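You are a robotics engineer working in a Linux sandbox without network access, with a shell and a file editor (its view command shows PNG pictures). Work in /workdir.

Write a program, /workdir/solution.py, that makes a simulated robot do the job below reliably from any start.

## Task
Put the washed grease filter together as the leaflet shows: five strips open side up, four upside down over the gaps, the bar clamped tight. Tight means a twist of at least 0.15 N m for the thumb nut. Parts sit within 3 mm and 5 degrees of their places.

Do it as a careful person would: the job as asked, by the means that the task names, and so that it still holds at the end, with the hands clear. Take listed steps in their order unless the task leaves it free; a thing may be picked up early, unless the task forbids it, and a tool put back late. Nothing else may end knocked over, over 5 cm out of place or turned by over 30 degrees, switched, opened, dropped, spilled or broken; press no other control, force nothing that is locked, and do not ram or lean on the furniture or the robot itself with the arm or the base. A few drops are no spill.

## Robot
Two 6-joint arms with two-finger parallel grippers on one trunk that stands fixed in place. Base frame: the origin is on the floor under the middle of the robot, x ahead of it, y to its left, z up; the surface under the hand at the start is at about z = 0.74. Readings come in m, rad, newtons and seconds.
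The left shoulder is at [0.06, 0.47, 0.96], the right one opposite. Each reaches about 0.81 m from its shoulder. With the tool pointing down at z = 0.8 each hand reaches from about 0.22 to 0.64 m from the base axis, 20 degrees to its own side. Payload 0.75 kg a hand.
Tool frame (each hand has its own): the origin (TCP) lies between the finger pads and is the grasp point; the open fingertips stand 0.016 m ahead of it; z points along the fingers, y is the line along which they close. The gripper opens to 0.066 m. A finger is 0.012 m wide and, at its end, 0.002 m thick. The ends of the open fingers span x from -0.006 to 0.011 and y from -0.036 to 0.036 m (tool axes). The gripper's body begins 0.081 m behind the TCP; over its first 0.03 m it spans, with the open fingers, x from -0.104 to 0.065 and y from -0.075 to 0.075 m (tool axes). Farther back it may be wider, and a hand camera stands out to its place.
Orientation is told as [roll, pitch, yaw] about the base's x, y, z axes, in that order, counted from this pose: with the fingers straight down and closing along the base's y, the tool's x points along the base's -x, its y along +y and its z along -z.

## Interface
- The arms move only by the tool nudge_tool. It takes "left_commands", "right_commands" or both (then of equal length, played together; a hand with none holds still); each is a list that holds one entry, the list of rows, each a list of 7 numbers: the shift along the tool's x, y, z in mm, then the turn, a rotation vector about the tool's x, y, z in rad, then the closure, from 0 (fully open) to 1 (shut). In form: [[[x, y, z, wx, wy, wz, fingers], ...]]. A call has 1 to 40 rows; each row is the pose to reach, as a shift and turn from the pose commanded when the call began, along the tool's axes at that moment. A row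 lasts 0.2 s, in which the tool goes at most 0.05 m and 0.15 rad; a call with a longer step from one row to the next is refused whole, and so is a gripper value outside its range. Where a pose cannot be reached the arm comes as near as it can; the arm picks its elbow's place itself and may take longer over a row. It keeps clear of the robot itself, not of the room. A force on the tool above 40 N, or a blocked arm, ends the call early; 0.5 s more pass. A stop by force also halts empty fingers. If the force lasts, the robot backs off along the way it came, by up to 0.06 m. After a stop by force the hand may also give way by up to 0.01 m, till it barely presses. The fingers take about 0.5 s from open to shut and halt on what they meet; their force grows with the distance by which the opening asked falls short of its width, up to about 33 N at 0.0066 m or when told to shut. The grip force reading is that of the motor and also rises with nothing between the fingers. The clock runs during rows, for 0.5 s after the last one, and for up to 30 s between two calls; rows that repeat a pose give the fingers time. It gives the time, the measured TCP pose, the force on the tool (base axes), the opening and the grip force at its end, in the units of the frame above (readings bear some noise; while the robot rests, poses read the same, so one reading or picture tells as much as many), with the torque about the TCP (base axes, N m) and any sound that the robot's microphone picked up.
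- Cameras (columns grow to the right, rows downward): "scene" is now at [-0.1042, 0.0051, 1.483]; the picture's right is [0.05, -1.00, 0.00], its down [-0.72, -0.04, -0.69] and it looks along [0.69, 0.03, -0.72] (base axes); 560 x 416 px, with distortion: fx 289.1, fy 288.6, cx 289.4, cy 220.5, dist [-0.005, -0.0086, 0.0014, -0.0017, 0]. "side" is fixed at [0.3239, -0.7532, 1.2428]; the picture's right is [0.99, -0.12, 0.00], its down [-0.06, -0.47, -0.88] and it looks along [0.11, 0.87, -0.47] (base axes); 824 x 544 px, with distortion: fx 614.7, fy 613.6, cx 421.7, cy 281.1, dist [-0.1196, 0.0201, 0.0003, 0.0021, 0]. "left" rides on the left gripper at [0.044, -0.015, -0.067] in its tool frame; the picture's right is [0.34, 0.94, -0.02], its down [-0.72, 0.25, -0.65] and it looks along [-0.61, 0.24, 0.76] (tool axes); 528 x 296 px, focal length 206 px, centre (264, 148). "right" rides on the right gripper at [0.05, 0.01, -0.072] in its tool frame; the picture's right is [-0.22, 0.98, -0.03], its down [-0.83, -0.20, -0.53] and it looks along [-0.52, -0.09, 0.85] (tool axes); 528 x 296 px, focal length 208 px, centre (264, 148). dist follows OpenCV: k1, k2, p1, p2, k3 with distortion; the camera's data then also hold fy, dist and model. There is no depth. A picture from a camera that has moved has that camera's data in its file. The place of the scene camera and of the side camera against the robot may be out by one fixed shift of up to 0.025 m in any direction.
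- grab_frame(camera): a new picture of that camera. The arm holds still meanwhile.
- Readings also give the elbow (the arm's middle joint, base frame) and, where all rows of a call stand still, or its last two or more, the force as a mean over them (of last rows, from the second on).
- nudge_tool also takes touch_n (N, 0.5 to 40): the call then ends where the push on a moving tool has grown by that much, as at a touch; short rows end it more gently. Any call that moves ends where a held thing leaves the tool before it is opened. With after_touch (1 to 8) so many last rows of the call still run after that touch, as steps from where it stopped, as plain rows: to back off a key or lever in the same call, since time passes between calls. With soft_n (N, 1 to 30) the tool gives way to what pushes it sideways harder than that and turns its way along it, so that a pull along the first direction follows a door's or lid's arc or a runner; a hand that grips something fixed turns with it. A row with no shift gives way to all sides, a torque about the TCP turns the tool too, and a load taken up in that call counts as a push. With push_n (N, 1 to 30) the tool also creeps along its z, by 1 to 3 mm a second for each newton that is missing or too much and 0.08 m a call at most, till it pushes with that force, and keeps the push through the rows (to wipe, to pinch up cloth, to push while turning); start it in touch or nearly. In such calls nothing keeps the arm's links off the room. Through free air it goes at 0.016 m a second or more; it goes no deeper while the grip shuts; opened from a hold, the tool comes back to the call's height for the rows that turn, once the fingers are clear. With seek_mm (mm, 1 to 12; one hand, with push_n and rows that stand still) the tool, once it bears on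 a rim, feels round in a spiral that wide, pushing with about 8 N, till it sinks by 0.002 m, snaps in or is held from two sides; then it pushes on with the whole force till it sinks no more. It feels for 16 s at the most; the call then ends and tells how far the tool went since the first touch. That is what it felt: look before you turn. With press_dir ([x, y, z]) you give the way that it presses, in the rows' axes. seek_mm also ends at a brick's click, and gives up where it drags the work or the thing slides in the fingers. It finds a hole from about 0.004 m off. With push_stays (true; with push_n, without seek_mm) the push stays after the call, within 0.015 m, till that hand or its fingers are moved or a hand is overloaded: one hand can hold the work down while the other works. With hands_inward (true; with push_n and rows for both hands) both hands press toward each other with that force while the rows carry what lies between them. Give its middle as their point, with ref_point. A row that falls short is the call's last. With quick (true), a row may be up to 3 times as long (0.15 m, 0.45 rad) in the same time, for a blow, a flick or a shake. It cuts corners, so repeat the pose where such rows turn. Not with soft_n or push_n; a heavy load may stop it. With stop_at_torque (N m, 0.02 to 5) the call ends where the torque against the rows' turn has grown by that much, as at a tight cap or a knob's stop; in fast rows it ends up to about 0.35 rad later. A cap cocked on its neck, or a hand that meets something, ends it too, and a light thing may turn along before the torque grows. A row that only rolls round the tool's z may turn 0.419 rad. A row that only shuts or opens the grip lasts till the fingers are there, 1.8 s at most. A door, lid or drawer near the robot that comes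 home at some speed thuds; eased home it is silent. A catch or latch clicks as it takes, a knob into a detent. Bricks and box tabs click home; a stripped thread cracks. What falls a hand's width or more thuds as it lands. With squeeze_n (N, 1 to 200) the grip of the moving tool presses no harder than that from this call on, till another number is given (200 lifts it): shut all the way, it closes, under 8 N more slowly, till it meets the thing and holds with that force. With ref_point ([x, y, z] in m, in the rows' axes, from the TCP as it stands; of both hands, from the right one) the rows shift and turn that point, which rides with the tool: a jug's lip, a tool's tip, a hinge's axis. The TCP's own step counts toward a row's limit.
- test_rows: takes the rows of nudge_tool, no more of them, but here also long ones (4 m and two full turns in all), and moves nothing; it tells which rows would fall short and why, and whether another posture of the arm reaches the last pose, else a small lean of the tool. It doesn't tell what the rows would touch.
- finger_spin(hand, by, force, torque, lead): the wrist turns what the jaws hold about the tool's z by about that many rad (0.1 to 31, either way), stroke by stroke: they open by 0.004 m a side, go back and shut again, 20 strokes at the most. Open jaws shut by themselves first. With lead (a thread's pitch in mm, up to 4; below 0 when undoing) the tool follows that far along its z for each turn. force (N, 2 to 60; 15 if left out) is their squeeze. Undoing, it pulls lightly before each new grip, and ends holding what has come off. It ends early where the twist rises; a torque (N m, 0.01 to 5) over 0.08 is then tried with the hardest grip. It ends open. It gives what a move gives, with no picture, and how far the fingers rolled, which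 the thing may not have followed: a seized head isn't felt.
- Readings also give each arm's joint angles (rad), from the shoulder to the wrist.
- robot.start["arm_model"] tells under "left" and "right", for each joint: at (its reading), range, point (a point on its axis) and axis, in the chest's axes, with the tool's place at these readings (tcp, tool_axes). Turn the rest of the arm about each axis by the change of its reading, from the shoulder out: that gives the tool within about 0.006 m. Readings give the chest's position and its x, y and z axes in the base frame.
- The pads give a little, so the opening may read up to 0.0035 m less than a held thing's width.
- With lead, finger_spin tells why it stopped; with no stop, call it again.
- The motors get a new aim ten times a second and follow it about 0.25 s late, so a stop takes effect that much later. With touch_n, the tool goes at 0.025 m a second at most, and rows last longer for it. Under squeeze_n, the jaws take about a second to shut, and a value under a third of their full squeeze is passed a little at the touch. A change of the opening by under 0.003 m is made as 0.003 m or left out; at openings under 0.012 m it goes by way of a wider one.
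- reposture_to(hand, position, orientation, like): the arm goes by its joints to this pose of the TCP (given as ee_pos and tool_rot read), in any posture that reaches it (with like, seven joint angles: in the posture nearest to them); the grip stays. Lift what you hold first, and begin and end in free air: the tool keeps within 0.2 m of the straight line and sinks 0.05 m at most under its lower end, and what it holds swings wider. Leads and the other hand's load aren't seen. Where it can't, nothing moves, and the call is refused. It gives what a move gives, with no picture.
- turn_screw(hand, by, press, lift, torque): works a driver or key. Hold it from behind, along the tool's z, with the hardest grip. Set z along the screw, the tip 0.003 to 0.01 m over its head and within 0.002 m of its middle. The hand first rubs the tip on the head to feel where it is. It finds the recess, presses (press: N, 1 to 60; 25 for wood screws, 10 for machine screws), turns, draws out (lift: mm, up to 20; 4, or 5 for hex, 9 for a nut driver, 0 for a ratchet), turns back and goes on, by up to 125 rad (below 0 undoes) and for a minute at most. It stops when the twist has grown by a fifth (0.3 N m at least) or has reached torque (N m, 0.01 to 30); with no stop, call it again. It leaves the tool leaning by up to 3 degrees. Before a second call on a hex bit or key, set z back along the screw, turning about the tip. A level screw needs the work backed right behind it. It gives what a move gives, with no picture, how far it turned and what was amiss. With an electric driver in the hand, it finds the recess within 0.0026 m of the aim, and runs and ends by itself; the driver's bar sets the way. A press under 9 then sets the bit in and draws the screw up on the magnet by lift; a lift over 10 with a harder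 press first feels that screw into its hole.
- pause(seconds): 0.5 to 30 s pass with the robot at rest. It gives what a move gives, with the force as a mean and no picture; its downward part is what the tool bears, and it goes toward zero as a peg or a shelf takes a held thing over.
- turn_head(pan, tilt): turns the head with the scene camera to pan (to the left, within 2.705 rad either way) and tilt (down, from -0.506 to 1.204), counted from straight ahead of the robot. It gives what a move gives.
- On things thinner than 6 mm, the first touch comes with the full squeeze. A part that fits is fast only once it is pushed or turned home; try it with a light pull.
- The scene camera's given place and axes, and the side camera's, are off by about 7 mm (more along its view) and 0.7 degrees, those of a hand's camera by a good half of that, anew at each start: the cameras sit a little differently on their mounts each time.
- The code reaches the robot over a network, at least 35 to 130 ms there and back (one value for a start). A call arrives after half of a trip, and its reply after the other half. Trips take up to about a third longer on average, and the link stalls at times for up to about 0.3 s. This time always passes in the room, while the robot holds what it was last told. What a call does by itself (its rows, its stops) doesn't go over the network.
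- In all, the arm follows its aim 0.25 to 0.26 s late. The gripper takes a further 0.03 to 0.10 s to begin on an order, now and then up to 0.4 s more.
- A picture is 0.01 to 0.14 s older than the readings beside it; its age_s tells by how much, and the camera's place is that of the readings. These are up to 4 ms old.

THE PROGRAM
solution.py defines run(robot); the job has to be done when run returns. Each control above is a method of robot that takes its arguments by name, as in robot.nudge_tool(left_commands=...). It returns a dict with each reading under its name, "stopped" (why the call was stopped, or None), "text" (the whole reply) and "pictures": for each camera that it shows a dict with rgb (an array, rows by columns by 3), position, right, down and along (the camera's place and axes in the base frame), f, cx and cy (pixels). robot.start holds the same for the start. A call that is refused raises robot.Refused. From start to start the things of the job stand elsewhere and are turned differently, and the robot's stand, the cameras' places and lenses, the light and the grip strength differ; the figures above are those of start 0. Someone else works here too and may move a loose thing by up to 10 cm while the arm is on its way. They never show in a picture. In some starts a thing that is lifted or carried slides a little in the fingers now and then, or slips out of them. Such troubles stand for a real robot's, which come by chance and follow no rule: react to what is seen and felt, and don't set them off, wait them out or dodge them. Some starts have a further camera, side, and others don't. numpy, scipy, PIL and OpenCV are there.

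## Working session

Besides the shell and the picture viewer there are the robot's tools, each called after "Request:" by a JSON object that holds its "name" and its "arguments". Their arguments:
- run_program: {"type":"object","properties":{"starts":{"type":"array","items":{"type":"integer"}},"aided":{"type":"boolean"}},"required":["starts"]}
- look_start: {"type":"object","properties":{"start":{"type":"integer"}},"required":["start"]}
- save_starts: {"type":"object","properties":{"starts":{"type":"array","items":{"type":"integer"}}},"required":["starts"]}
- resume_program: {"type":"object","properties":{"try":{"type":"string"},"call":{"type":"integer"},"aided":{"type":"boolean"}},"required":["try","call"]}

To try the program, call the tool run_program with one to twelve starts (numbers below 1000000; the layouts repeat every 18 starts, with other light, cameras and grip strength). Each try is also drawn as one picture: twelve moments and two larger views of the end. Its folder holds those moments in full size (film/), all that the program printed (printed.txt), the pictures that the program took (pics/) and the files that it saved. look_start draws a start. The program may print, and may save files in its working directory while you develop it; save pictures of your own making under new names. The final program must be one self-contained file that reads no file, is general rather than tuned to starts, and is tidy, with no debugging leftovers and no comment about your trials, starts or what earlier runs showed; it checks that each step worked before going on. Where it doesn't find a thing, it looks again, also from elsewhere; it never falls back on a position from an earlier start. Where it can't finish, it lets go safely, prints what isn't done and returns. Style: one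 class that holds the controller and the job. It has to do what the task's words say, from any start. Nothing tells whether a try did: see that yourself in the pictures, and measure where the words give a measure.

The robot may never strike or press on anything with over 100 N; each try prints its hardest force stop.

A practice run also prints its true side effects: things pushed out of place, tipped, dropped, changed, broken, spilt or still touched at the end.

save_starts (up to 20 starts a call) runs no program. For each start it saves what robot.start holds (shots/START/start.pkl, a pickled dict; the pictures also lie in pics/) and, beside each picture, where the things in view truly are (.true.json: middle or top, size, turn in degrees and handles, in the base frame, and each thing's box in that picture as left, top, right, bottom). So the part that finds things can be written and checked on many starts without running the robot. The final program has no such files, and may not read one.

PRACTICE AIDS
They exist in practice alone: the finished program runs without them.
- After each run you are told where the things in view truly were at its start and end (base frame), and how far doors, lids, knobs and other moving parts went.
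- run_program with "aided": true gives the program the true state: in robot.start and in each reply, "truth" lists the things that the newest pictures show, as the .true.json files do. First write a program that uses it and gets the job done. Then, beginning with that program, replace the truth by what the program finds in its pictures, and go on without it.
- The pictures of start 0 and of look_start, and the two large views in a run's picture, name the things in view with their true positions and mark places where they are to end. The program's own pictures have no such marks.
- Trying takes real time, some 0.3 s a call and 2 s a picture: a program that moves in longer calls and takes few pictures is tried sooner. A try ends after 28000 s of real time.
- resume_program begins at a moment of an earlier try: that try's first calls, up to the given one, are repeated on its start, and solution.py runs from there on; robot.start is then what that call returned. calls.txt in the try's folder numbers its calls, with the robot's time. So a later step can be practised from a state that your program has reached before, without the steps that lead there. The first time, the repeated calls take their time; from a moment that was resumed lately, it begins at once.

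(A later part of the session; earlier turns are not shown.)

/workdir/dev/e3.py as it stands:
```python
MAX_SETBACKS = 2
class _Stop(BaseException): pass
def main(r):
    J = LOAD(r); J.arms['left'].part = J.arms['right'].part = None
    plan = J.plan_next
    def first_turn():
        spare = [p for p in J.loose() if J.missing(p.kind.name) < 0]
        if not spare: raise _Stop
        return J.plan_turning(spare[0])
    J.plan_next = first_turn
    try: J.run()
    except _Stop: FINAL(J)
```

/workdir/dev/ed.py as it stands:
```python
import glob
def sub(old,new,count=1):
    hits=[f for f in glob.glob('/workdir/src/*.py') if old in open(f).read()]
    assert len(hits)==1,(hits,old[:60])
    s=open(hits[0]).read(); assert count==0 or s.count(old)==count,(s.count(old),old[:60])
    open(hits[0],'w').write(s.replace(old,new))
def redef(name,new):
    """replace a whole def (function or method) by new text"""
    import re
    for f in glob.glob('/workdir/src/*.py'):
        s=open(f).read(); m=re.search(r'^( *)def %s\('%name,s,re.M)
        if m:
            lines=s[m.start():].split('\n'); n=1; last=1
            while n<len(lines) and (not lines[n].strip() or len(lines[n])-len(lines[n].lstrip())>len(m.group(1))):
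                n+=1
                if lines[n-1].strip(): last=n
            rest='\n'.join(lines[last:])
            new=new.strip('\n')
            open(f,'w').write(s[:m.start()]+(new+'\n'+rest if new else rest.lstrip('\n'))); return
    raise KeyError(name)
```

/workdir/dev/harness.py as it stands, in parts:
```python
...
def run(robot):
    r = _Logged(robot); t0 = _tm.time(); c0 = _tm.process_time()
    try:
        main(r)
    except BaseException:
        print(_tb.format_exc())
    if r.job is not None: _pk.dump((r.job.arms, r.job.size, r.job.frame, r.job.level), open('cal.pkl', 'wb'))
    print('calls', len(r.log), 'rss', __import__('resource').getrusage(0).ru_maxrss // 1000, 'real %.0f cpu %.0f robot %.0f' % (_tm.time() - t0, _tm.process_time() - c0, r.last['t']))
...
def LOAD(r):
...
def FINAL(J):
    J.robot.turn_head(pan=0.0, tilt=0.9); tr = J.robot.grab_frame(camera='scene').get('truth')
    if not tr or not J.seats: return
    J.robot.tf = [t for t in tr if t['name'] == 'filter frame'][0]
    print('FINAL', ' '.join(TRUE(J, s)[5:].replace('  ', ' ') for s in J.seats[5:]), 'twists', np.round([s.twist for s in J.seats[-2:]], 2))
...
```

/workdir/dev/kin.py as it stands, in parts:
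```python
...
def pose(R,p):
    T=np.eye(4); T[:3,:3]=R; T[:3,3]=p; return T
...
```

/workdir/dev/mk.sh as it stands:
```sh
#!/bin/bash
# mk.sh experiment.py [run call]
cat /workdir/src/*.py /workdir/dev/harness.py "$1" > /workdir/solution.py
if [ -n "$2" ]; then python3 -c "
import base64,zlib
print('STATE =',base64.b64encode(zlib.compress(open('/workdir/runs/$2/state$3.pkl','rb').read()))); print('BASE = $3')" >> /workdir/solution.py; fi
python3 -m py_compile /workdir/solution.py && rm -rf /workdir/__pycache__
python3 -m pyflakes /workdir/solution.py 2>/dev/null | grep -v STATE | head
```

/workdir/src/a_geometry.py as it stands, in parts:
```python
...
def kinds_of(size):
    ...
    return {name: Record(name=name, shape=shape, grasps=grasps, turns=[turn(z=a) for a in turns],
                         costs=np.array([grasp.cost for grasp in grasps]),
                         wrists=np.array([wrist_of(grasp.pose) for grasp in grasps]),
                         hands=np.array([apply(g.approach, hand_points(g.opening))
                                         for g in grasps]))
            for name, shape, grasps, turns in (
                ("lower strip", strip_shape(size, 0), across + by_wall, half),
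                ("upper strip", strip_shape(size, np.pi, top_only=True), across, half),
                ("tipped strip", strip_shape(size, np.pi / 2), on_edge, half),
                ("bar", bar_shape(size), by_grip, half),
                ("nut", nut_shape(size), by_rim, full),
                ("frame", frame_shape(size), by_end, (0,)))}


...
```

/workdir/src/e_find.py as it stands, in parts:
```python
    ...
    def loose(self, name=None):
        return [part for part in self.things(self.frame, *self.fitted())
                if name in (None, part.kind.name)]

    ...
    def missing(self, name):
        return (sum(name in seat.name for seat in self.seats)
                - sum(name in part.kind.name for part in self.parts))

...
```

Request:
{"name": "resume_program", "arguments": {"try": "027_start13", "call": 310, "aided": true}}

```text
start 13: the program ran to its end; ended at 786 s after 130 calls; force stops 0; side effects: none; picture: runs/028_start13/film.png
truly, at the start (base frame, m): filter frame middle [0.515, -0.015, 0.78], turned -104.0 degrees; baffle strip middle [0.541, 0.157, 0.765], turned 76.0 degrees; baffle strip middle [0.547, 0.221, 0.765], turned 88.0 degrees; baffle strip middle [0.661, 0.269, 0.765], turned -123.0 degrees; baffle strip middle [0.45, 0.329, 0.765], turned 163.0 degrees; baffle strip middle [0.515, 0.352, 0.765], turned 156.0 degrees; baffle strip middle [0.459, -0.185, 0.765], turned 76.0 degrees; baffle strip middle [0.437, -0.246, 0.765], turned -97.0 degrees; baffle strip middle [0.438, -0.304, 0.765], turned 76.0 degrees; baffle strip middle [0.43, -0.363, 0.765], turned 79.0 degrees; clamp bar middle [0.384, 0.002, 0.77], turned 84.0 degrees; thumb nut middle [0.434, 0.198, 0.765], turned -178.0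 degrees; thumb nut middle [0.34, -0.172, 0.765], turned -76.0 degrees; filter parts board middle [0.472, -0.005, 0.751], turned -104.0 degrees
truly, at the end (base frame, m): filter frame middle [0.532, 0.095, 0.78], turned -105.0 degrees; baffle strip middle [0.557, 0.187, 0.768], turned 75.0 degrees; baffle strip middle [0.544, 0.14, 0.768], turned 75.0 degrees; baffle strip middle [0.531, 0.095, 0.768], turned -105.0 degrees; baffle strip middle [0.52, 0.048, 0.768], turned 75.0 degrees; baffle strip middle [0.507, 0.003, 0.768], turned 75.0 degrees; baffle strip middle [0.491, -0.093, 0.765], turned 74.0 degrees; baffle strip middle [0.294, -0.285, 0.765], turned -173.0 degrees; baffle strip middle [0.436, -0.313, 0.765], turned 78.0 degrees; baffle strip middle [0.43, -0.363, 0.765], turned 79.0 degrees; clamp bar middle [0.384, 0.002, 0.77], turned 84.0 degrees; thumb nut middle [0.434, 0.198, 0.765], turned -178.0 degrees; thumb nut middle [0.34, -0.172, 0.765], turned -76.0 degrees; filter parts board middle [0.472, -0.005, 0.751], turned -104.0 degrees; leaflet middle [0.771, -0.121, 0.878], turned -109.0 degrees
   refind [0.57 0.57 0.32 0.26 0.29 0.25 0.27]
   seated 0.68 [-0.2 -0.6 -0.1  4.6  0.1 -0.7] 
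   seated 0.77 [-0.7  0.2  0.3  2.8  0.4 -0.5] 
   seated 0.80 [ 0.2  0.2  0.2 -2.1 -1.2 -2.7] 
   seated 0.77 [-0.1  0.5  0.4 -0.3 -1.5  3. ] 
   seated 0.78 [-0.3  0.3  0.4 -5.3 -0.9 -2.2] 
stock
   u 0.93 err [ 1.4  1.  -0.6] tilt 0/180
   u 0.92 err [ 1.5  0.3 -0.2] tilt 0/180
   u 0.88 err [ 1.8 -0.2 -0.2] tilt 0/180
   n 0.88 err [ 0.7  0.  -0.1] tilt 0/0
   n 0.87 err [1.5 0.5 0.2] tilt 0/0
   b 0.87 err [0.8 0.1 0.4] tilt 0/0
   l 0.85 err [ 0.9 -0.8 -0.2] tilt 0/0
MOVE lower strip right cost 1.9 lean 0.00 [-29. -15.   5.] [0.39 0.01] call 63
   found err [ 1.4 -0.8 -0.3] tilt 0/0 0.82 0.82 moved 0.5
   settle 2 [ 1.2 -0.6  1.1]
   down [ 0.4 -0.5  1.3]
   gap 1.2 of 1.3 24.8
   hold 0.92 [  0.1   0.6   2.    0.6 -57.3   2.2] err [ 1.   0.7 -0.8] tilt 45/45
   taker 0.81 [-0.2 -1.7 -0.2 -1.4 -0.9 -0.8] err [ 0.7 -0.6  0.2] tilt 45/45
   settle 1 [ 0.6  0.2 -0.2]
   down [ 0.3  1.3 -1.3]
   gap 14.4 of 15.7 25.2
   hold 0.75 [ 0.  -0.7 -0.4 19.8 -5.  -0.6] err [-0.1 -0.4  1.2] tilt 2/87
MOVE tipped strip left cost 0.9 lean 0.00 [-29.   0.  15.] [ 0.39 -0.01] call 95
   found err [ 0.3 -0.5 -0.1] tilt 0/90 0.89 0.80 moved 1.0
   settle 3 [ 1.4 -0.7 -0.9]
   down [-0.6 -1.3 -0.2]
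   gap 14.0 of 15.7 25.2
   hold 0.90 [ 0.5 -0.8  1.3  0.1 -5.8 -1.4] err [ 0.8 -2.  -0.2] tilt 45/44
   taker 0.45 [ 1.2  0.6 -1.9  0.5  1.4 -5.4] err [ 2.   0.8 -1.1] tilt 45/44
   settle 1 [-0.2 -0.4 -0.2]
   down [-0.3 -1.2 -2.5]
   gap 30.4 of 30.5 25.1
   hold 0.82 [  8.7  -0.4   4.2 -45.8 -62.1   4.9] err [10.3 -1.2 -7.5] tilt 5/2
FINAL [-347.2 -11.2  8. ] [-395.1 -11.2  8. ] [-442.9 -11.2  8. ] [-490.8 -11.2  8. ] [-127.7 119.4  13. ] [-181.3 117.6  8. ] [-51.2 121.  8. ] twists [0. 0.]
calls 131 rss 306 real 346 cpu 73 robot 786
```

```bash
cd /workdir/dev && python3 - <<'E'
from ed import *
sub('np.pi / 2), on_edge, half),','np.pi / 2), on_edge, (0,)),')
E
cd .. && bash dev/mk.sh dev/e3.py 027_start13 310
```

```text
(no output)
```

Request:
{"name": "resume_program", "arguments": {"try": "027_start13", "call": 310, "aided": true}}

```text
start 13: the program ran to its end; ended at 789 s after 133 calls; force stops 0; side effects: none; picture: runs/029_start13/film.png
truly, at the start (base frame, m): filter frame middle [0.515, -0.015, 0.78], turned -104.0 degrees; baffle strip middle [0.541, 0.157, 0.765], turned 76.0 degrees; baffle strip middle [0.547, 0.221, 0.765], turned 88.0 degrees; baffle strip middle [0.661, 0.269, 0.765], turned -123.0 degrees; baffle strip middle [0.45, 0.329, 0.765], turned 163.0 degrees; baffle strip middle [0.515, 0.352, 0.765], turned 156.0 degrees; baffle strip middle [0.459, -0.185, 0.765], turned 76.0 degrees; baffle strip middle [0.437, -0.246, 0.765], turned -97.0 degrees; baffle strip middle [0.438, -0.304, 0.765], turned 76.0 degrees; baffle strip middle [0.43, -0.363, 0.765], turned 79.0 degrees; clamp bar middle [0.384, 0.002, 0.77], turned 84.0 degrees; thumb nut middle [0.434, 0.198, 0.765], turned -178.0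 degrees; thumb nut middle [0.34, -0.172, 0.765], turned -76.0 degrees; filter parts board middle [0.472, -0.005, 0.751], turned -104.0 degrees
truly, at the end (base frame, m): filter frame middle [0.532, 0.095, 0.78], turned -105.0 degrees; baffle strip middle [0.557, 0.187, 0.768], turned 75.0 degrees; baffle strip middle [0.544, 0.14, 0.768], turned 75.0 degrees; baffle strip middle [0.531, 0.095, 0.768], turned -105.0 degrees; baffle strip middle [0.52, 0.048, 0.768], turned 75.0 degrees; baffle strip middle [0.507, 0.003, 0.768], turned 75.0 degrees; baffle strip middle [0.5, -0.091, 0.765], turned 75.0 degrees; baffle strip middle [0.294, -0.285, 0.765], turned -173.0 degrees; baffle strip middle [0.436, -0.313, 0.765], turned 78.0 degrees; baffle strip middle [0.43, -0.363, 0.765], turned 79.0 degrees; clamp bar middle [0.384, 0.002, 0.77], turned 84.0 degrees; thumb nut middle [0.434, 0.198, 0.765], turned -178.0 degrees; thumb nut middle [0.34, -0.172, 0.765], turned -76.0 degrees; filter parts board middle [0.472, -0.005, 0.751], turned -104.0 degrees; leaflet middle [0.771, -0.121, 0.878], turned -109.0 degrees
   refind [0.58 0.58 0.26 0.32 0.24 0.29 0.28]
   seated 0.68 [-0.1 -0.8 -0.2  3.8  0.2  2.2] 
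   seated 0.77 [-0.6  0.2  0.1  3.   0.5 -0.8] 
   seated 0.81 [ 0.3  0.2  0.1 -2.1 -0.9 -4.4] 
   seated 0.76 [-0.3  0.5  0.3 -1.2 -0.9  2.3] 
   seated 0.80 [-0.3  0.3  0.3 -6.  -0.8 -3.1] 
stock
   u 0.92 err [ 1.6  0.2 -0.2] tilt 0/180
   u 0.92 err [ 1.6  0.7 -0.6] tilt 0/180
   u 0.90 err [ 1.8 -0.4 -0.1] tilt 0/180
   b 0.88 err [ 0.9 -0.   0.4] tilt 0/0
   n 0.87 err [ 0.5 -0.1 -0.1] tilt 0/0
   n 0.86 err [1.5 0.3 0.2] tilt 0/0
   l 0.86 err [ 1.  -1.  -0.2] tilt 0/0
MOVE lower strip right cost 1.9 lean 0.00 [ 29. -15.   5.] [0.39 0.01] call 63
   found err [ 1.  -1.3 -0.4] tilt 0/0 0.80 0.80 moved 0.4
   settle 2 [ 0.4 -1.2 -0.2]
   down [-0.2  0.2  1. ]
   gap 1.2 of 1.3 24.8
   hold 0.94 [ 0.1  0.5  1.2  0.6 -1.1  1.8] err [1.8 1.1 0.3] tilt 44/44
   taker 0.90 [-1.  -1.6 -0.2 -1.7  0.6  0.8] err [ 0.7 -0.1  1.3] tilt 46/44
   settle 1 [-0.2  0.4 -1.3]
   down [ 0.2  1.5 -2.5]
   gap 14.4 of 15.7 24.7
   hold 0.96 [ 0.  -0.8 -0.1 -5.  -7.2 -7.1] err [ 1.1 -1.6  0.4] tilt 0/89
MOVE tipped strip left cost 0.9 lean 0.00 [29.  0. 15.] [ 0.39 -0.01] call 95
   found err [ 0.6 -0.3 -0.1] tilt 0/90 0.85 0.77 moved 1.2
   settle 5 [-0.7 -0.6 -1.2]
   down [-0.6 -0.7 -0.2]
   gap 14.0 of 15.7 25.3
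   hold 0.85 [  0.2   1.    0.2  -2.3 -12.7   0.4] err [ 1.  -0.2 -0.2] tilt 45/134
   taker 0.91 [ 0.2 -0.3  0.6  0.  -1.7 -6.4] err [ 1.2 -0.9 -0. ] tilt 45/133
   settle 2 [ 0.1 -0.7  0.5]
   down [-0.1  0.3 -0.1]
   gap 30.0 of 30.5 24.9
   hold 0.89 [-0.1  0.5 -0.2 -2.2 14.2  6.9] err [ 2.5 -0.6  0.8] tilt 1/177
FINAL [-116.2 -16.5  8. ] [-164.1 -16.5  8. ] [-211.9 -16.5  8. ] [-259.8 -16.5  8. ] [-127.7 119.4  13. ] [-181.3 117.6  8. ] [-51.2 121.  8. ] twists [0. 0.]
calls 134 rss 300 real 363 cpu 69 robot 789
```

View /workdir/runs/028_start13/film.png

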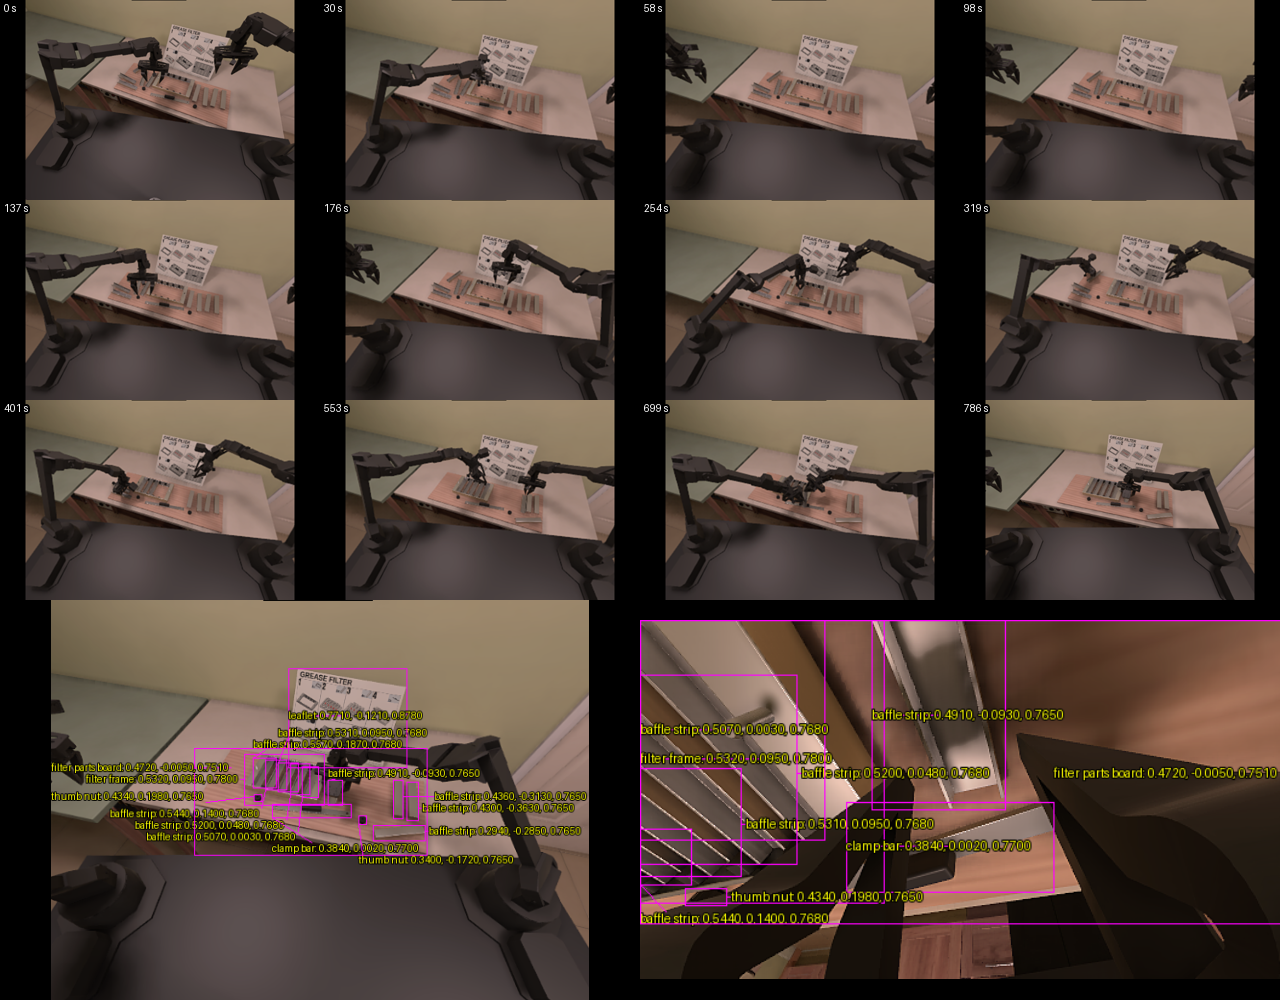

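```bash
cd /workdir && cat > dev/e3.py <<'E'
MAX_SETBACKS = 4
class _Stop(BaseException): pass
def main(r):
    J = LOAD(r); J.arms['left'].part = J.arms['right'].part = None
    plan = J.plan_next
    def until():
        if not any(J.missing(p.kind.name) < 0 or p.pose[2, 3] > J.level + 0.002 for p in J.loose()) and len(J.parts) == 12: raise _Stop
        return plan()
    J.plan_next = until
    try: J.run()
    except _Stop: FINAL(J)
E
bash dev/mk.sh dev/e3.py 027_start10 641
```

```text
(no output)
```

Request:
{"name": "resume_program", "arguments": {"try": "027_start10", "call": 641, "aided": true}}

```text
start 10: the program ran to its end; ended at 2032 s after 383 calls; force stops 0; side effects: none; picture: runs/030_start10/film.png
truly, at the start (base frame, m): filter frame middle [0.429, 0.203, 0.785], turned -80.0 degrees; baffle strip middle [0.376, 0.368, 0.77], turned 100.0 degrees; baffle strip middle [0.377, 0.418, 0.77], turned 100.0 degrees; baffle strip middle [0.374, 0.473, 0.77], turned 104.0 degrees; baffle strip middle [0.456, 0.566, 0.77], turned -69.0 degrees; baffle strip middle [0.266, 0.59, 0.767], turned 123.0 degrees; baffle strip middle [0.456, 0.034, 0.77], turned -87.0 degrees; baffle strip middle [0.46, -0.034, 0.77], turned -81.0 degrees; baffle strip middle [0.478, -0.082, 0.77], turned -83.0 degrees; baffle strip middle [0.475, -0.149, 0.77], turned -70.0 degrees; clamp bar middle [0.304, 0.152, 0.775], turned 100.0 degrees; thumb nut middle [0.225, 0.427, 0.77], turned 44.0 degrees; thumb nut middle [0.517, -0.199, 0.758], turned -3.0 degrees; filter parts board middle [0.388, 0.196, 0.755], turned -80.0 degrees
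truly, at the end (base frame, m): filter frame middle [0.419, 0.251, 0.785], turned -81.0 degrees; baffle strip middle [0.427, 0.203, 0.773], turned 99.0 degrees; baffle strip middle [0.41, 0.299, 0.773], turned 99.0 degrees; baffle strip middle [0.418, 0.251, 0.773], turned 99.0 degrees; baffle strip middle [0.402, 0.347, 0.773], turned -81.0 degrees; baffle strip middle [0.435, 0.155, 0.773], turned 99.0 degrees; baffle strip middle [0.424, 0.223, 0.781], turned -81.0 degrees; baffle strip middle [0.429, 0.183, 0.781], turned -81.0 degrees; baffle strip middle [0.384, -0.035, 0.77], turned 167.0 degrees; baffle strip middle [0.475, -0.149, 0.77], turned -70.0 degrees; clamp bar middle [0.304, 0.152, 0.775], turned 100.0 degrees; thumb nut middle [0.225, 0.427, 0.77], turned 44.0 degrees; thumb nut middle [0.517, -0.199, 0.758], turned -3.0 degrees
r [-0.2  0.7 -1.6] tilt 2/90
restock
   u 0.88 err [ 0.1  0.4 -1. ] tilt 0/180
   b 0.85 err [-0.   1.2  0.3] tilt 0/0
   n 0.83 err [ 1.6  0.3 -1.7] tilt 0/0
   u 0.80 err [-0.1 -0.1 -1.1] tilt 0/180
   n 0.75 err [ 0.1  0.4 -0.1] tilt 0/0
   t 0.74 err [ 0.3 -2.3  0.1] tilt 14/90
MOVE tipped strip left cost 4.5 lean 0.00 [29.  0. 22.] [ 0.39 -0.01] call 236
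   found err [-0.1 -2.  -0.7] tilt 14/90 0.67 0.60 moved 1.0
   settle 1 [ 0.9  0.6 -0.6]
   down [ 1.  -2.7  2.3]
   gap 15.1 of 16.0 32.8
   hold 0.92 [   1.3    1.7    9.5 -103.8  -32.9   15.9] err [ -2.7  -0.5 -12.2] tilt 39/27
   taker 0.47 [-1.2  6.3 -0.5 -2.8  1.4 45.5] err [-4.1  3.8 -7.7] tilt 51/27
   settle 1 [ 0.6 -0.3 -1.7]
   down [ 0.3 -1.1 -2.6]
   gap 32.5 of 31.1 32.0
   hold 0.56 [ 0.1  0.  -5.1 28.1 -2.9  6.7] err [ 0.6  3.1 -3.2] tilt 2/26
MOVE upper strip left cost 0.1 lean 0.00 [0. 0. 5.] seat -73 call 268
   found err [0.2 5.8 3.4] tilt 5/154 0.78 0.70 moved 8.2
MOVE upper strip left cost 2.5 lean 0.00 [0. 0. 9.] [0.4  0.43] call 274
   found err [0.2 6.6 3.6] tilt 5/154 0.70 0.62 moved 0.8
   settle 4 [1.1 1.  1.5]
   down [-0.9 -0.3  0.5]
   gap 0.0 of 31.1 26.2
Setback: the fingers didn't close on the upper strip
   at call 285
   refind [0.61 0.61 0.28 0.33 0.28 0.22 0.26]
   UNSEATED 0.80 [-0.3  5.6  0.8 -7.5  0.9  4.8] TRUE [ 4.1  0.3 20. ]
stock
   u 0.87 err [-0.6 -0.3 -0.9] tilt 0/180
   n 0.84 err [ 0.6 -0.1 -1.7] tilt 0/0
   b 0.84 err [-1.1  0.7  0.2] tilt 0/0
   u 0.82 err [-2.8  1.   1. ] tilt 3/180
   u 0.74 err [-0.9 -0.6 -1.2] tilt 22/154
   n 0.73 err [-0.7 -0.5 -0.2] tilt 0/0
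   l 0.81 err [-0.8 -0.3 -1. ] tilt 0/0
restock
   u 0.87 err [-0.6 -0.3 -0.9] tilt 0/180
   u 0.86 err [-3.1  3.3 -1.5] tilt 15/180
   n 0.84 err [ 0.6 -0.1 -1.7] tilt 0/0
   b 0.84 err [-1.1  0.7  0.2] tilt 0/0
   u 0.78 err [-3.3  5.   6.1] tilt 0/154
   n 0.75 err [-0.8 -0.3 -0.3] tilt 0/0
   l 0.81 err [-0.8 -0.3 -1. ] tilt 0/0
MOVE upper strip left cost 2.5 lean -0.16 [ 0. -0.  9.] [0.39 0.45] call 362
   found err [-3.7  5.   5.1] tilt 4/154 0.81 0.73 moved 1.1
   settle 2 [0.4 0.4 0.6]
   down [ 0.1 -0.3  0.8]
   gap 0.0 of 31.1 25.5
Setback: the fingers didn't close on the upper strip
   at call 372
Not done: one upper strip isn't in its place; one upper strip isn't in its place; one upper strip isn't in its place; one upper strip isn't in its place; one bar isn't in its place; one nut isn't in its place; one nut isn't in its place
calls 384 rss 328 real 1759 cpu 946 robot 2032
```

```bash
wc -l /tmp/b1.txt; grep -E "BAD|MISS|Error" /tmp/b1.txt
```

```text
155 /tmp/b1.txt
019_3_0000f 73s min 0.60 ok l 0.77 4/7; BAD n 0.60 e[2, -1, -3] 0/26; MISS nut 26
022_16_0000f 134s min 0.60 BAD l 0.60 e[-3, 3, 14] 7/180; MISS rip 23
022_16_0224s 85s min 0.61 BAD l 0.71 e[5, 4, -6] 0/23; MISS rip 23
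022_17_0000f 90s min 0.63 BAD l 0.63 e[-1, 2, 13] 4/180; MISS rip 0
027_2_0681d 113s min 0.60 ok u 0.60 163/161; MISS nut 11
027_3_0000f 75s min 0.61 ok l 0.78 5/7; BAD n 0.61 e[2, -1, -3] 0/26; MISS nut 26
027_3_1480s 94s min 0.71 ok u 0.73 162/162; ok n 0.73 23/21; BAD u 0.71 e[1, -6, -1] 175/154; MISS rip 154
027_3_1784d 8s min 0.68 BAD n 0.68 e[0, -1, -1] 0/180; MISS nut 180
```

```bash
cd /workdir; head -75 runs/030_start10/printed.txt | cut -c1-150; ls runs/030_start10 | tr '\n' ' '
```

```text
   refind [0.6  0.6  0.31 0.27 0.23 0.27 0.3 ]
   seated 0.81 [-0.   0.4 -0.4  1.8  2.9 -2.4] 
   seated 0.83 [-0.4  0.2  0.2 -0.2  0.3  4.3] 
stock
   u 0.88 err [-0.6  0.3 -0.9] tilt 0/180
   b 0.86 err [-0.8  0.9 -0. ] tilt 0/0
   n 0.85 err [ 0.8  0.2 -1.9] tilt 0/0
   n 0.75 err [-0.2  0.2 -0.2] tilt 0/0
   t 0.72 err [-1.1  0.7 -0.9] tilt 1/90
restock
   u 0.88 err [-0.6  0.3 -0.9] tilt 0/180
   b 0.86 err [-0.8  0.9 -0. ] tilt 0/0
   n 0.85 err [ 0.8  0.2 -1.9] tilt 0/0
   n 0.75 err [-0.6  0.2 -0.2] tilt 0/0
   t 0.72 err [-1.1  0.7 -0.9] tilt 1/90
MOVE tipped strip left cost 2.1 lean 0.00 [-29.   0.  16.] [ 0.39 -0.01] call 72
   found err [-1.5  0.5 -1.6] tilt 1/90 0.77 0.69 moved 0.9
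   settle 3 [-0.3 -1.3 -0.3]
   down [ 0.7 -3.6  4.9]
Setback: the fingers didn't get down round the tipped strip
   at call 81
   refind [0.6  0.63 0.31 0.31 0.21 0.28 0.27]
   seated 0.90 [ 0.2 -0.3 -0.6  3.1  3.1  3.1] TRUE [ 1. -0. 20.]
   seated 0.82 [-0.5  0.2  0.  -0.1 -0.1  3.1] TRUE [-0.3 -1.9 20. ]
stock
   u 0.87 err [-0.7  0.4 -0.8] tilt 0/180
   n 0.85 err [ 0.7  0.4 -1.6] tilt 0/0
   b 0.85 err [-1.   1.2  0.1] tilt 0/0
   n 0.73 err [-0.7  0.3 -0.2] tilt 0/0
   t 0.80 err [-1.1  0.4 -1.2] tilt 1/90
restock
   u 0.87 err [-0.7  0.4 -0.8] tilt 0/180
   n 0.85 err [ 0.7  0.4 -1.6] tilt 0/0
   b 0.85 err [-1.   1.2  0.1] tilt 0/0
   n 0.74 err [-0.7  0.2 -0.1] tilt 0/0
   t 0.80 err [-1.1  0.4 -1.2] tilt 1/90
MOVE tipped strip left cost 3.2 lean 0.00 [29.  0. 16.] [ 0.39 -0.01] call 153
   found err [-2.3  1.  -1.6] tilt 2/90 0.84 0.76 moved 1.4
   settle 1 [ 0.5 -0.8 -1.2]
   down [ 1.2 -4.4  5.4]
Setback: the fingers didn't get down round the tipped strip
   at call 160
   refind [0.6  0.62 0.32 0.29 0.22 0.27 0.29]
   UNSEATED 0.83 [-0.3 -2.7 -0.5  2.   1.8  2.5] TRUE [ 2.9 -1.3 20. ]
   seated 0.83 [-0.5  0.2 -0.1 -1.2 -0.1  6.5] TRUE [-1.3 -1.8 20. ]
stock
   u 0.88 err [ 0.1  0.4 -1. ] tilt 0/180
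   b 0.85 err [-0.   1.2  0.3] tilt 0/0
   n 0.83 err [ 1.6  0.3 -1.7] tilt 0/0
   u 0.76 err [-0.1 -0.1 -1.1] tilt 0/180
   n 0.72 err [ 0.3  0.3 -0.3] tilt 0/0
   t 0.72 err [-0.2  0.7 -1.6] tilt 2/90
restock
   u 0.88 err [ 0.1  0.4 -1. ] tilt 0/180
   b 0.85 err [-0.   1.2  0.3] tilt 0/0
   n 0.83 err [ 1.6  0.3 -1.7] tilt 0/0
   u 0.80 err [-0.1 -0.1 -1.1] tilt 0/180
   n 0.75 err [ 0.1  0.4 -0.1] tilt 0/0
   t 0.74 err [ 0.3 -2.3  0.1] tilt 14/90
MOVE tipped strip left cost 4.5 lean 0.00 [29.  0. 22.] [ 0.39 -0.01] call 236
   found err [-0.1 -2.  -0.7] tilt 14/90 0.67 0.60 moved 1.0
   settle 1 [ 0.9  0.6 -0.6]
   down [ 1.  -2.7  2.3]
   gap 15.1 of 16.0 32.8
   hold 0.92 [   1.3    1.7    9.5 -103.8  -32.9   15.9] err [ -2.7  -0.5 -12.2] tilt 39/27
   taker 0.47 [-1.2  6.3 -0.5 -2.8  1.4 45.5] err [-4.1  3.8 -7.7] tilt 51/27
   settle 1 [ 0.6 -0.3 -1.7]
   down [ 0.3 -1.1 -2.6]
   gap 32.5 of 31.1 32.0
   hold 0.56 [ 0.1  0.  -5.1 28.1 -2.9  6.7] err [ 0.6  3.1 -3.2] tilt 2/26
MOVE upper strip left cost 0.1 lean 0.00 [0. 0. 5.] seat -73 call 268
   found err [0.2 5.8 3.4] tilt 5/154 0.78 0.70 moved 8.2
MOVE upper strip left cost 2.5 lean 0.00 [0. 0. 9.] [0.4  0.43] call 274
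   found err [0.2 6.6 3.6] tilt 5/154 0.70 0.62 moved 0.8
   settle 4 [1.1 1.  1.5]
cal.pkl calls.txt film film.png hold248.pkl hold263.pkl log.pkl pics printed.txt solution.py state1002.pkl state1013.pkl state712.pkl state722.pkl state793.pkl state801.pkl state876.pkl state908.pkl state914.pkl state926.pkl 
```

```bash
cd /workdir/dev; export OMP_NUM_THREADS=1; timeout 560 python3 t23.py 022_16_0000 022_16_0224 022_17_0000 019_3_0000; cat mkcases.py
```

```text
022_16_0000 132s BAD l 0.60 e[-3, 3, 14] 7/180; MISS rip 23
  true baffle strip 23 in frame [424. -32.   2.]
     l 0.57 raw 0.65 way 0.93 op 1.00 e[ 5.  1. -1.] 26 rest 1 over 0
     l 0.57 raw 0.65 way 0.93 op 1.00 e[ 5.  1. -1.] 26 rest 1 over 0
     l 0.57 raw 0.65 way 0.93 op 1.00 e[ 5.  1. -1.] 26 rest 1 over 0
     l 0.58 raw 0.63 way 0.95 op 1.00 e[ 6.  5. -6.] 0 rest 1 over 0
     l 0.58 raw 0.64 way 1.00 op 1.00 e[ 5.  4. -6.] 0 rest 1 over 0
     l 0.58 raw 0.64 way 1.00 op 1.00 e[ 5.  4. -6.] 0 rest 1 over 0
022_16_0224 84s BAD l 0.71 e[5, 4, -6] 0/23; MISS rip 23
  true baffle strip 23 in frame [429. -35.   2.]
     l 0.61 raw 0.66 way 0.90 op 1.00 e[ 5.  1. -1.] 24 rest 1 over 0
     l 0.61 raw 0.66 way 0.90 op 1.00 e[ 5.  1. -1.] 24 rest 1 over 0
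     l 0.62 raw 0.65 way 0.91 op 1.00 e[ 5.  1. -1.] 25 rest 1 over 0
     l 0.71 raw 0.65 way 1.00 op 1.00 e[ 5.  4. -6.] 0 rest 1 over 0
     l 0.62 raw 0.65 way 0.91 op 1.00 e[ 5.  1. -1.] 25 rest 1 over 0
     l 0.62 raw 0.65 way 0.91 op 1.00 e[ 5.  1. -1.] 25 rest 1 over 0
022_17_0000 87s BAD l 0.63 e[-1, 2, 13] 4/180; MISS rip 0
  true baffle strip 0 in frame [428.  23.   8.]
     l 0.62 raw 0.66 way 0.98 op 1.00 e[ 1.  0. -1.] 0 rest 1 over 0
     l 0.62 raw 0.66 way 0.98 op 1.00 e[ 1.  0. -1.] 0 rest 1 over 0
     l 0.61 raw 0.66 way 0.98 op 1.00 e[ 1.  0. -1.] 0 rest 1 over 0
     l 0.62 raw 0.64 way 0.96 op 1.00 e[ 2.  1. -1.] 0 rest 1 over 0
     l 0.62 raw 0.66 way 0.98 op 1.00 e[ 1.  0. -1.] 0 rest 1 over 0
     l 0.62 raw 0.66 way 0.98 op 1.00 e[ 1.  0. -1.] 0 rest 1 over 0
019_3_0000 71s ok l 0.77 4/7; BAD n 0.60 e[2, -1, -3] 0/26; MISS nut 26
  true thumb nut 26 in frame [-399.   30.   -1.]
     n 0.53 raw 0.63 way 1.00 op 1.00 e[ 1. -0.  1.] 28 rest 1 over 0
     n 0.53 raw 0.63 way 1.00 op 1.00 e[ 1. -0.  1.] 28 rest 1 over 0
     n 0.49 raw 0.59 way 1.00 op 1.00 e[ 2. -1. -1.] 24 rest 1 over 0
     n 0.60 raw 0.55 way 1.00 op 1.00 e[ 2. -1. -3.] 0 rest 1 over 0
     n 0.56 raw 0.59 way 1.00 op 1.00 e[ 1. -1. -0.] 14 rest 1 over 0
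     n 0.53 raw 0.63 way 1.00 op 1.00 e[ 1. -0.  1.] 28 rest 1 over 0
from lib import *
import re,t17
for f in sorted(sum((glob.glob('/workdir/runs/%s*/printed.txt'%a) for a in sys.argv[1:]),[])):
    txt=open(f).read(); run=f.split('/')[-2]
    if not os.path.exists(f'/workdir/runs/{run}/cal.pkl'): continue
    L,P,J,r,look=recal(run)
    S=[(int(m[2]),m[1]) for m in re.finditer(r'Setback: (.*)\n   at call (\d+)',txt)]
    M=[int(m[1])-1 for m in re.finditer(r'(?:MOVE|SCREW).*call (\d+)',txt)]
    marks=sorted([k for k,_ in S]+M+[len(L)]); rep=0
    for k,why in [(0,'start')]+S:
        drop='INJECTED' in why or 'left the tool' in why
        rep=0 if drop or not k else rep+1
        if rep>1 or (k and not os.path.exists(f'/workdir/runs/{run}/state{k}.pkl')): continue
        end=min(m for m in marks if m>k); ps=[p for p in pics(P,k+1,end) if p['cam']!='scene']
        if not k: ps=ps[20:]
        if len(ps)<24: continue
        T=t17.tr(L,ps[0]['i'],end+1)
        pickle.dump(dict(run=run,call=k or M[0],first=not k,start=L[0],ps=[dict(cam=p['cam'],o=p['o']) for p in ps],T=T),open('/workdir/cases/%s_%04d%s.pkl'%(run.replace('start',''),k,'d' if drop else 's' if k else 'f'),'wb'))
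```

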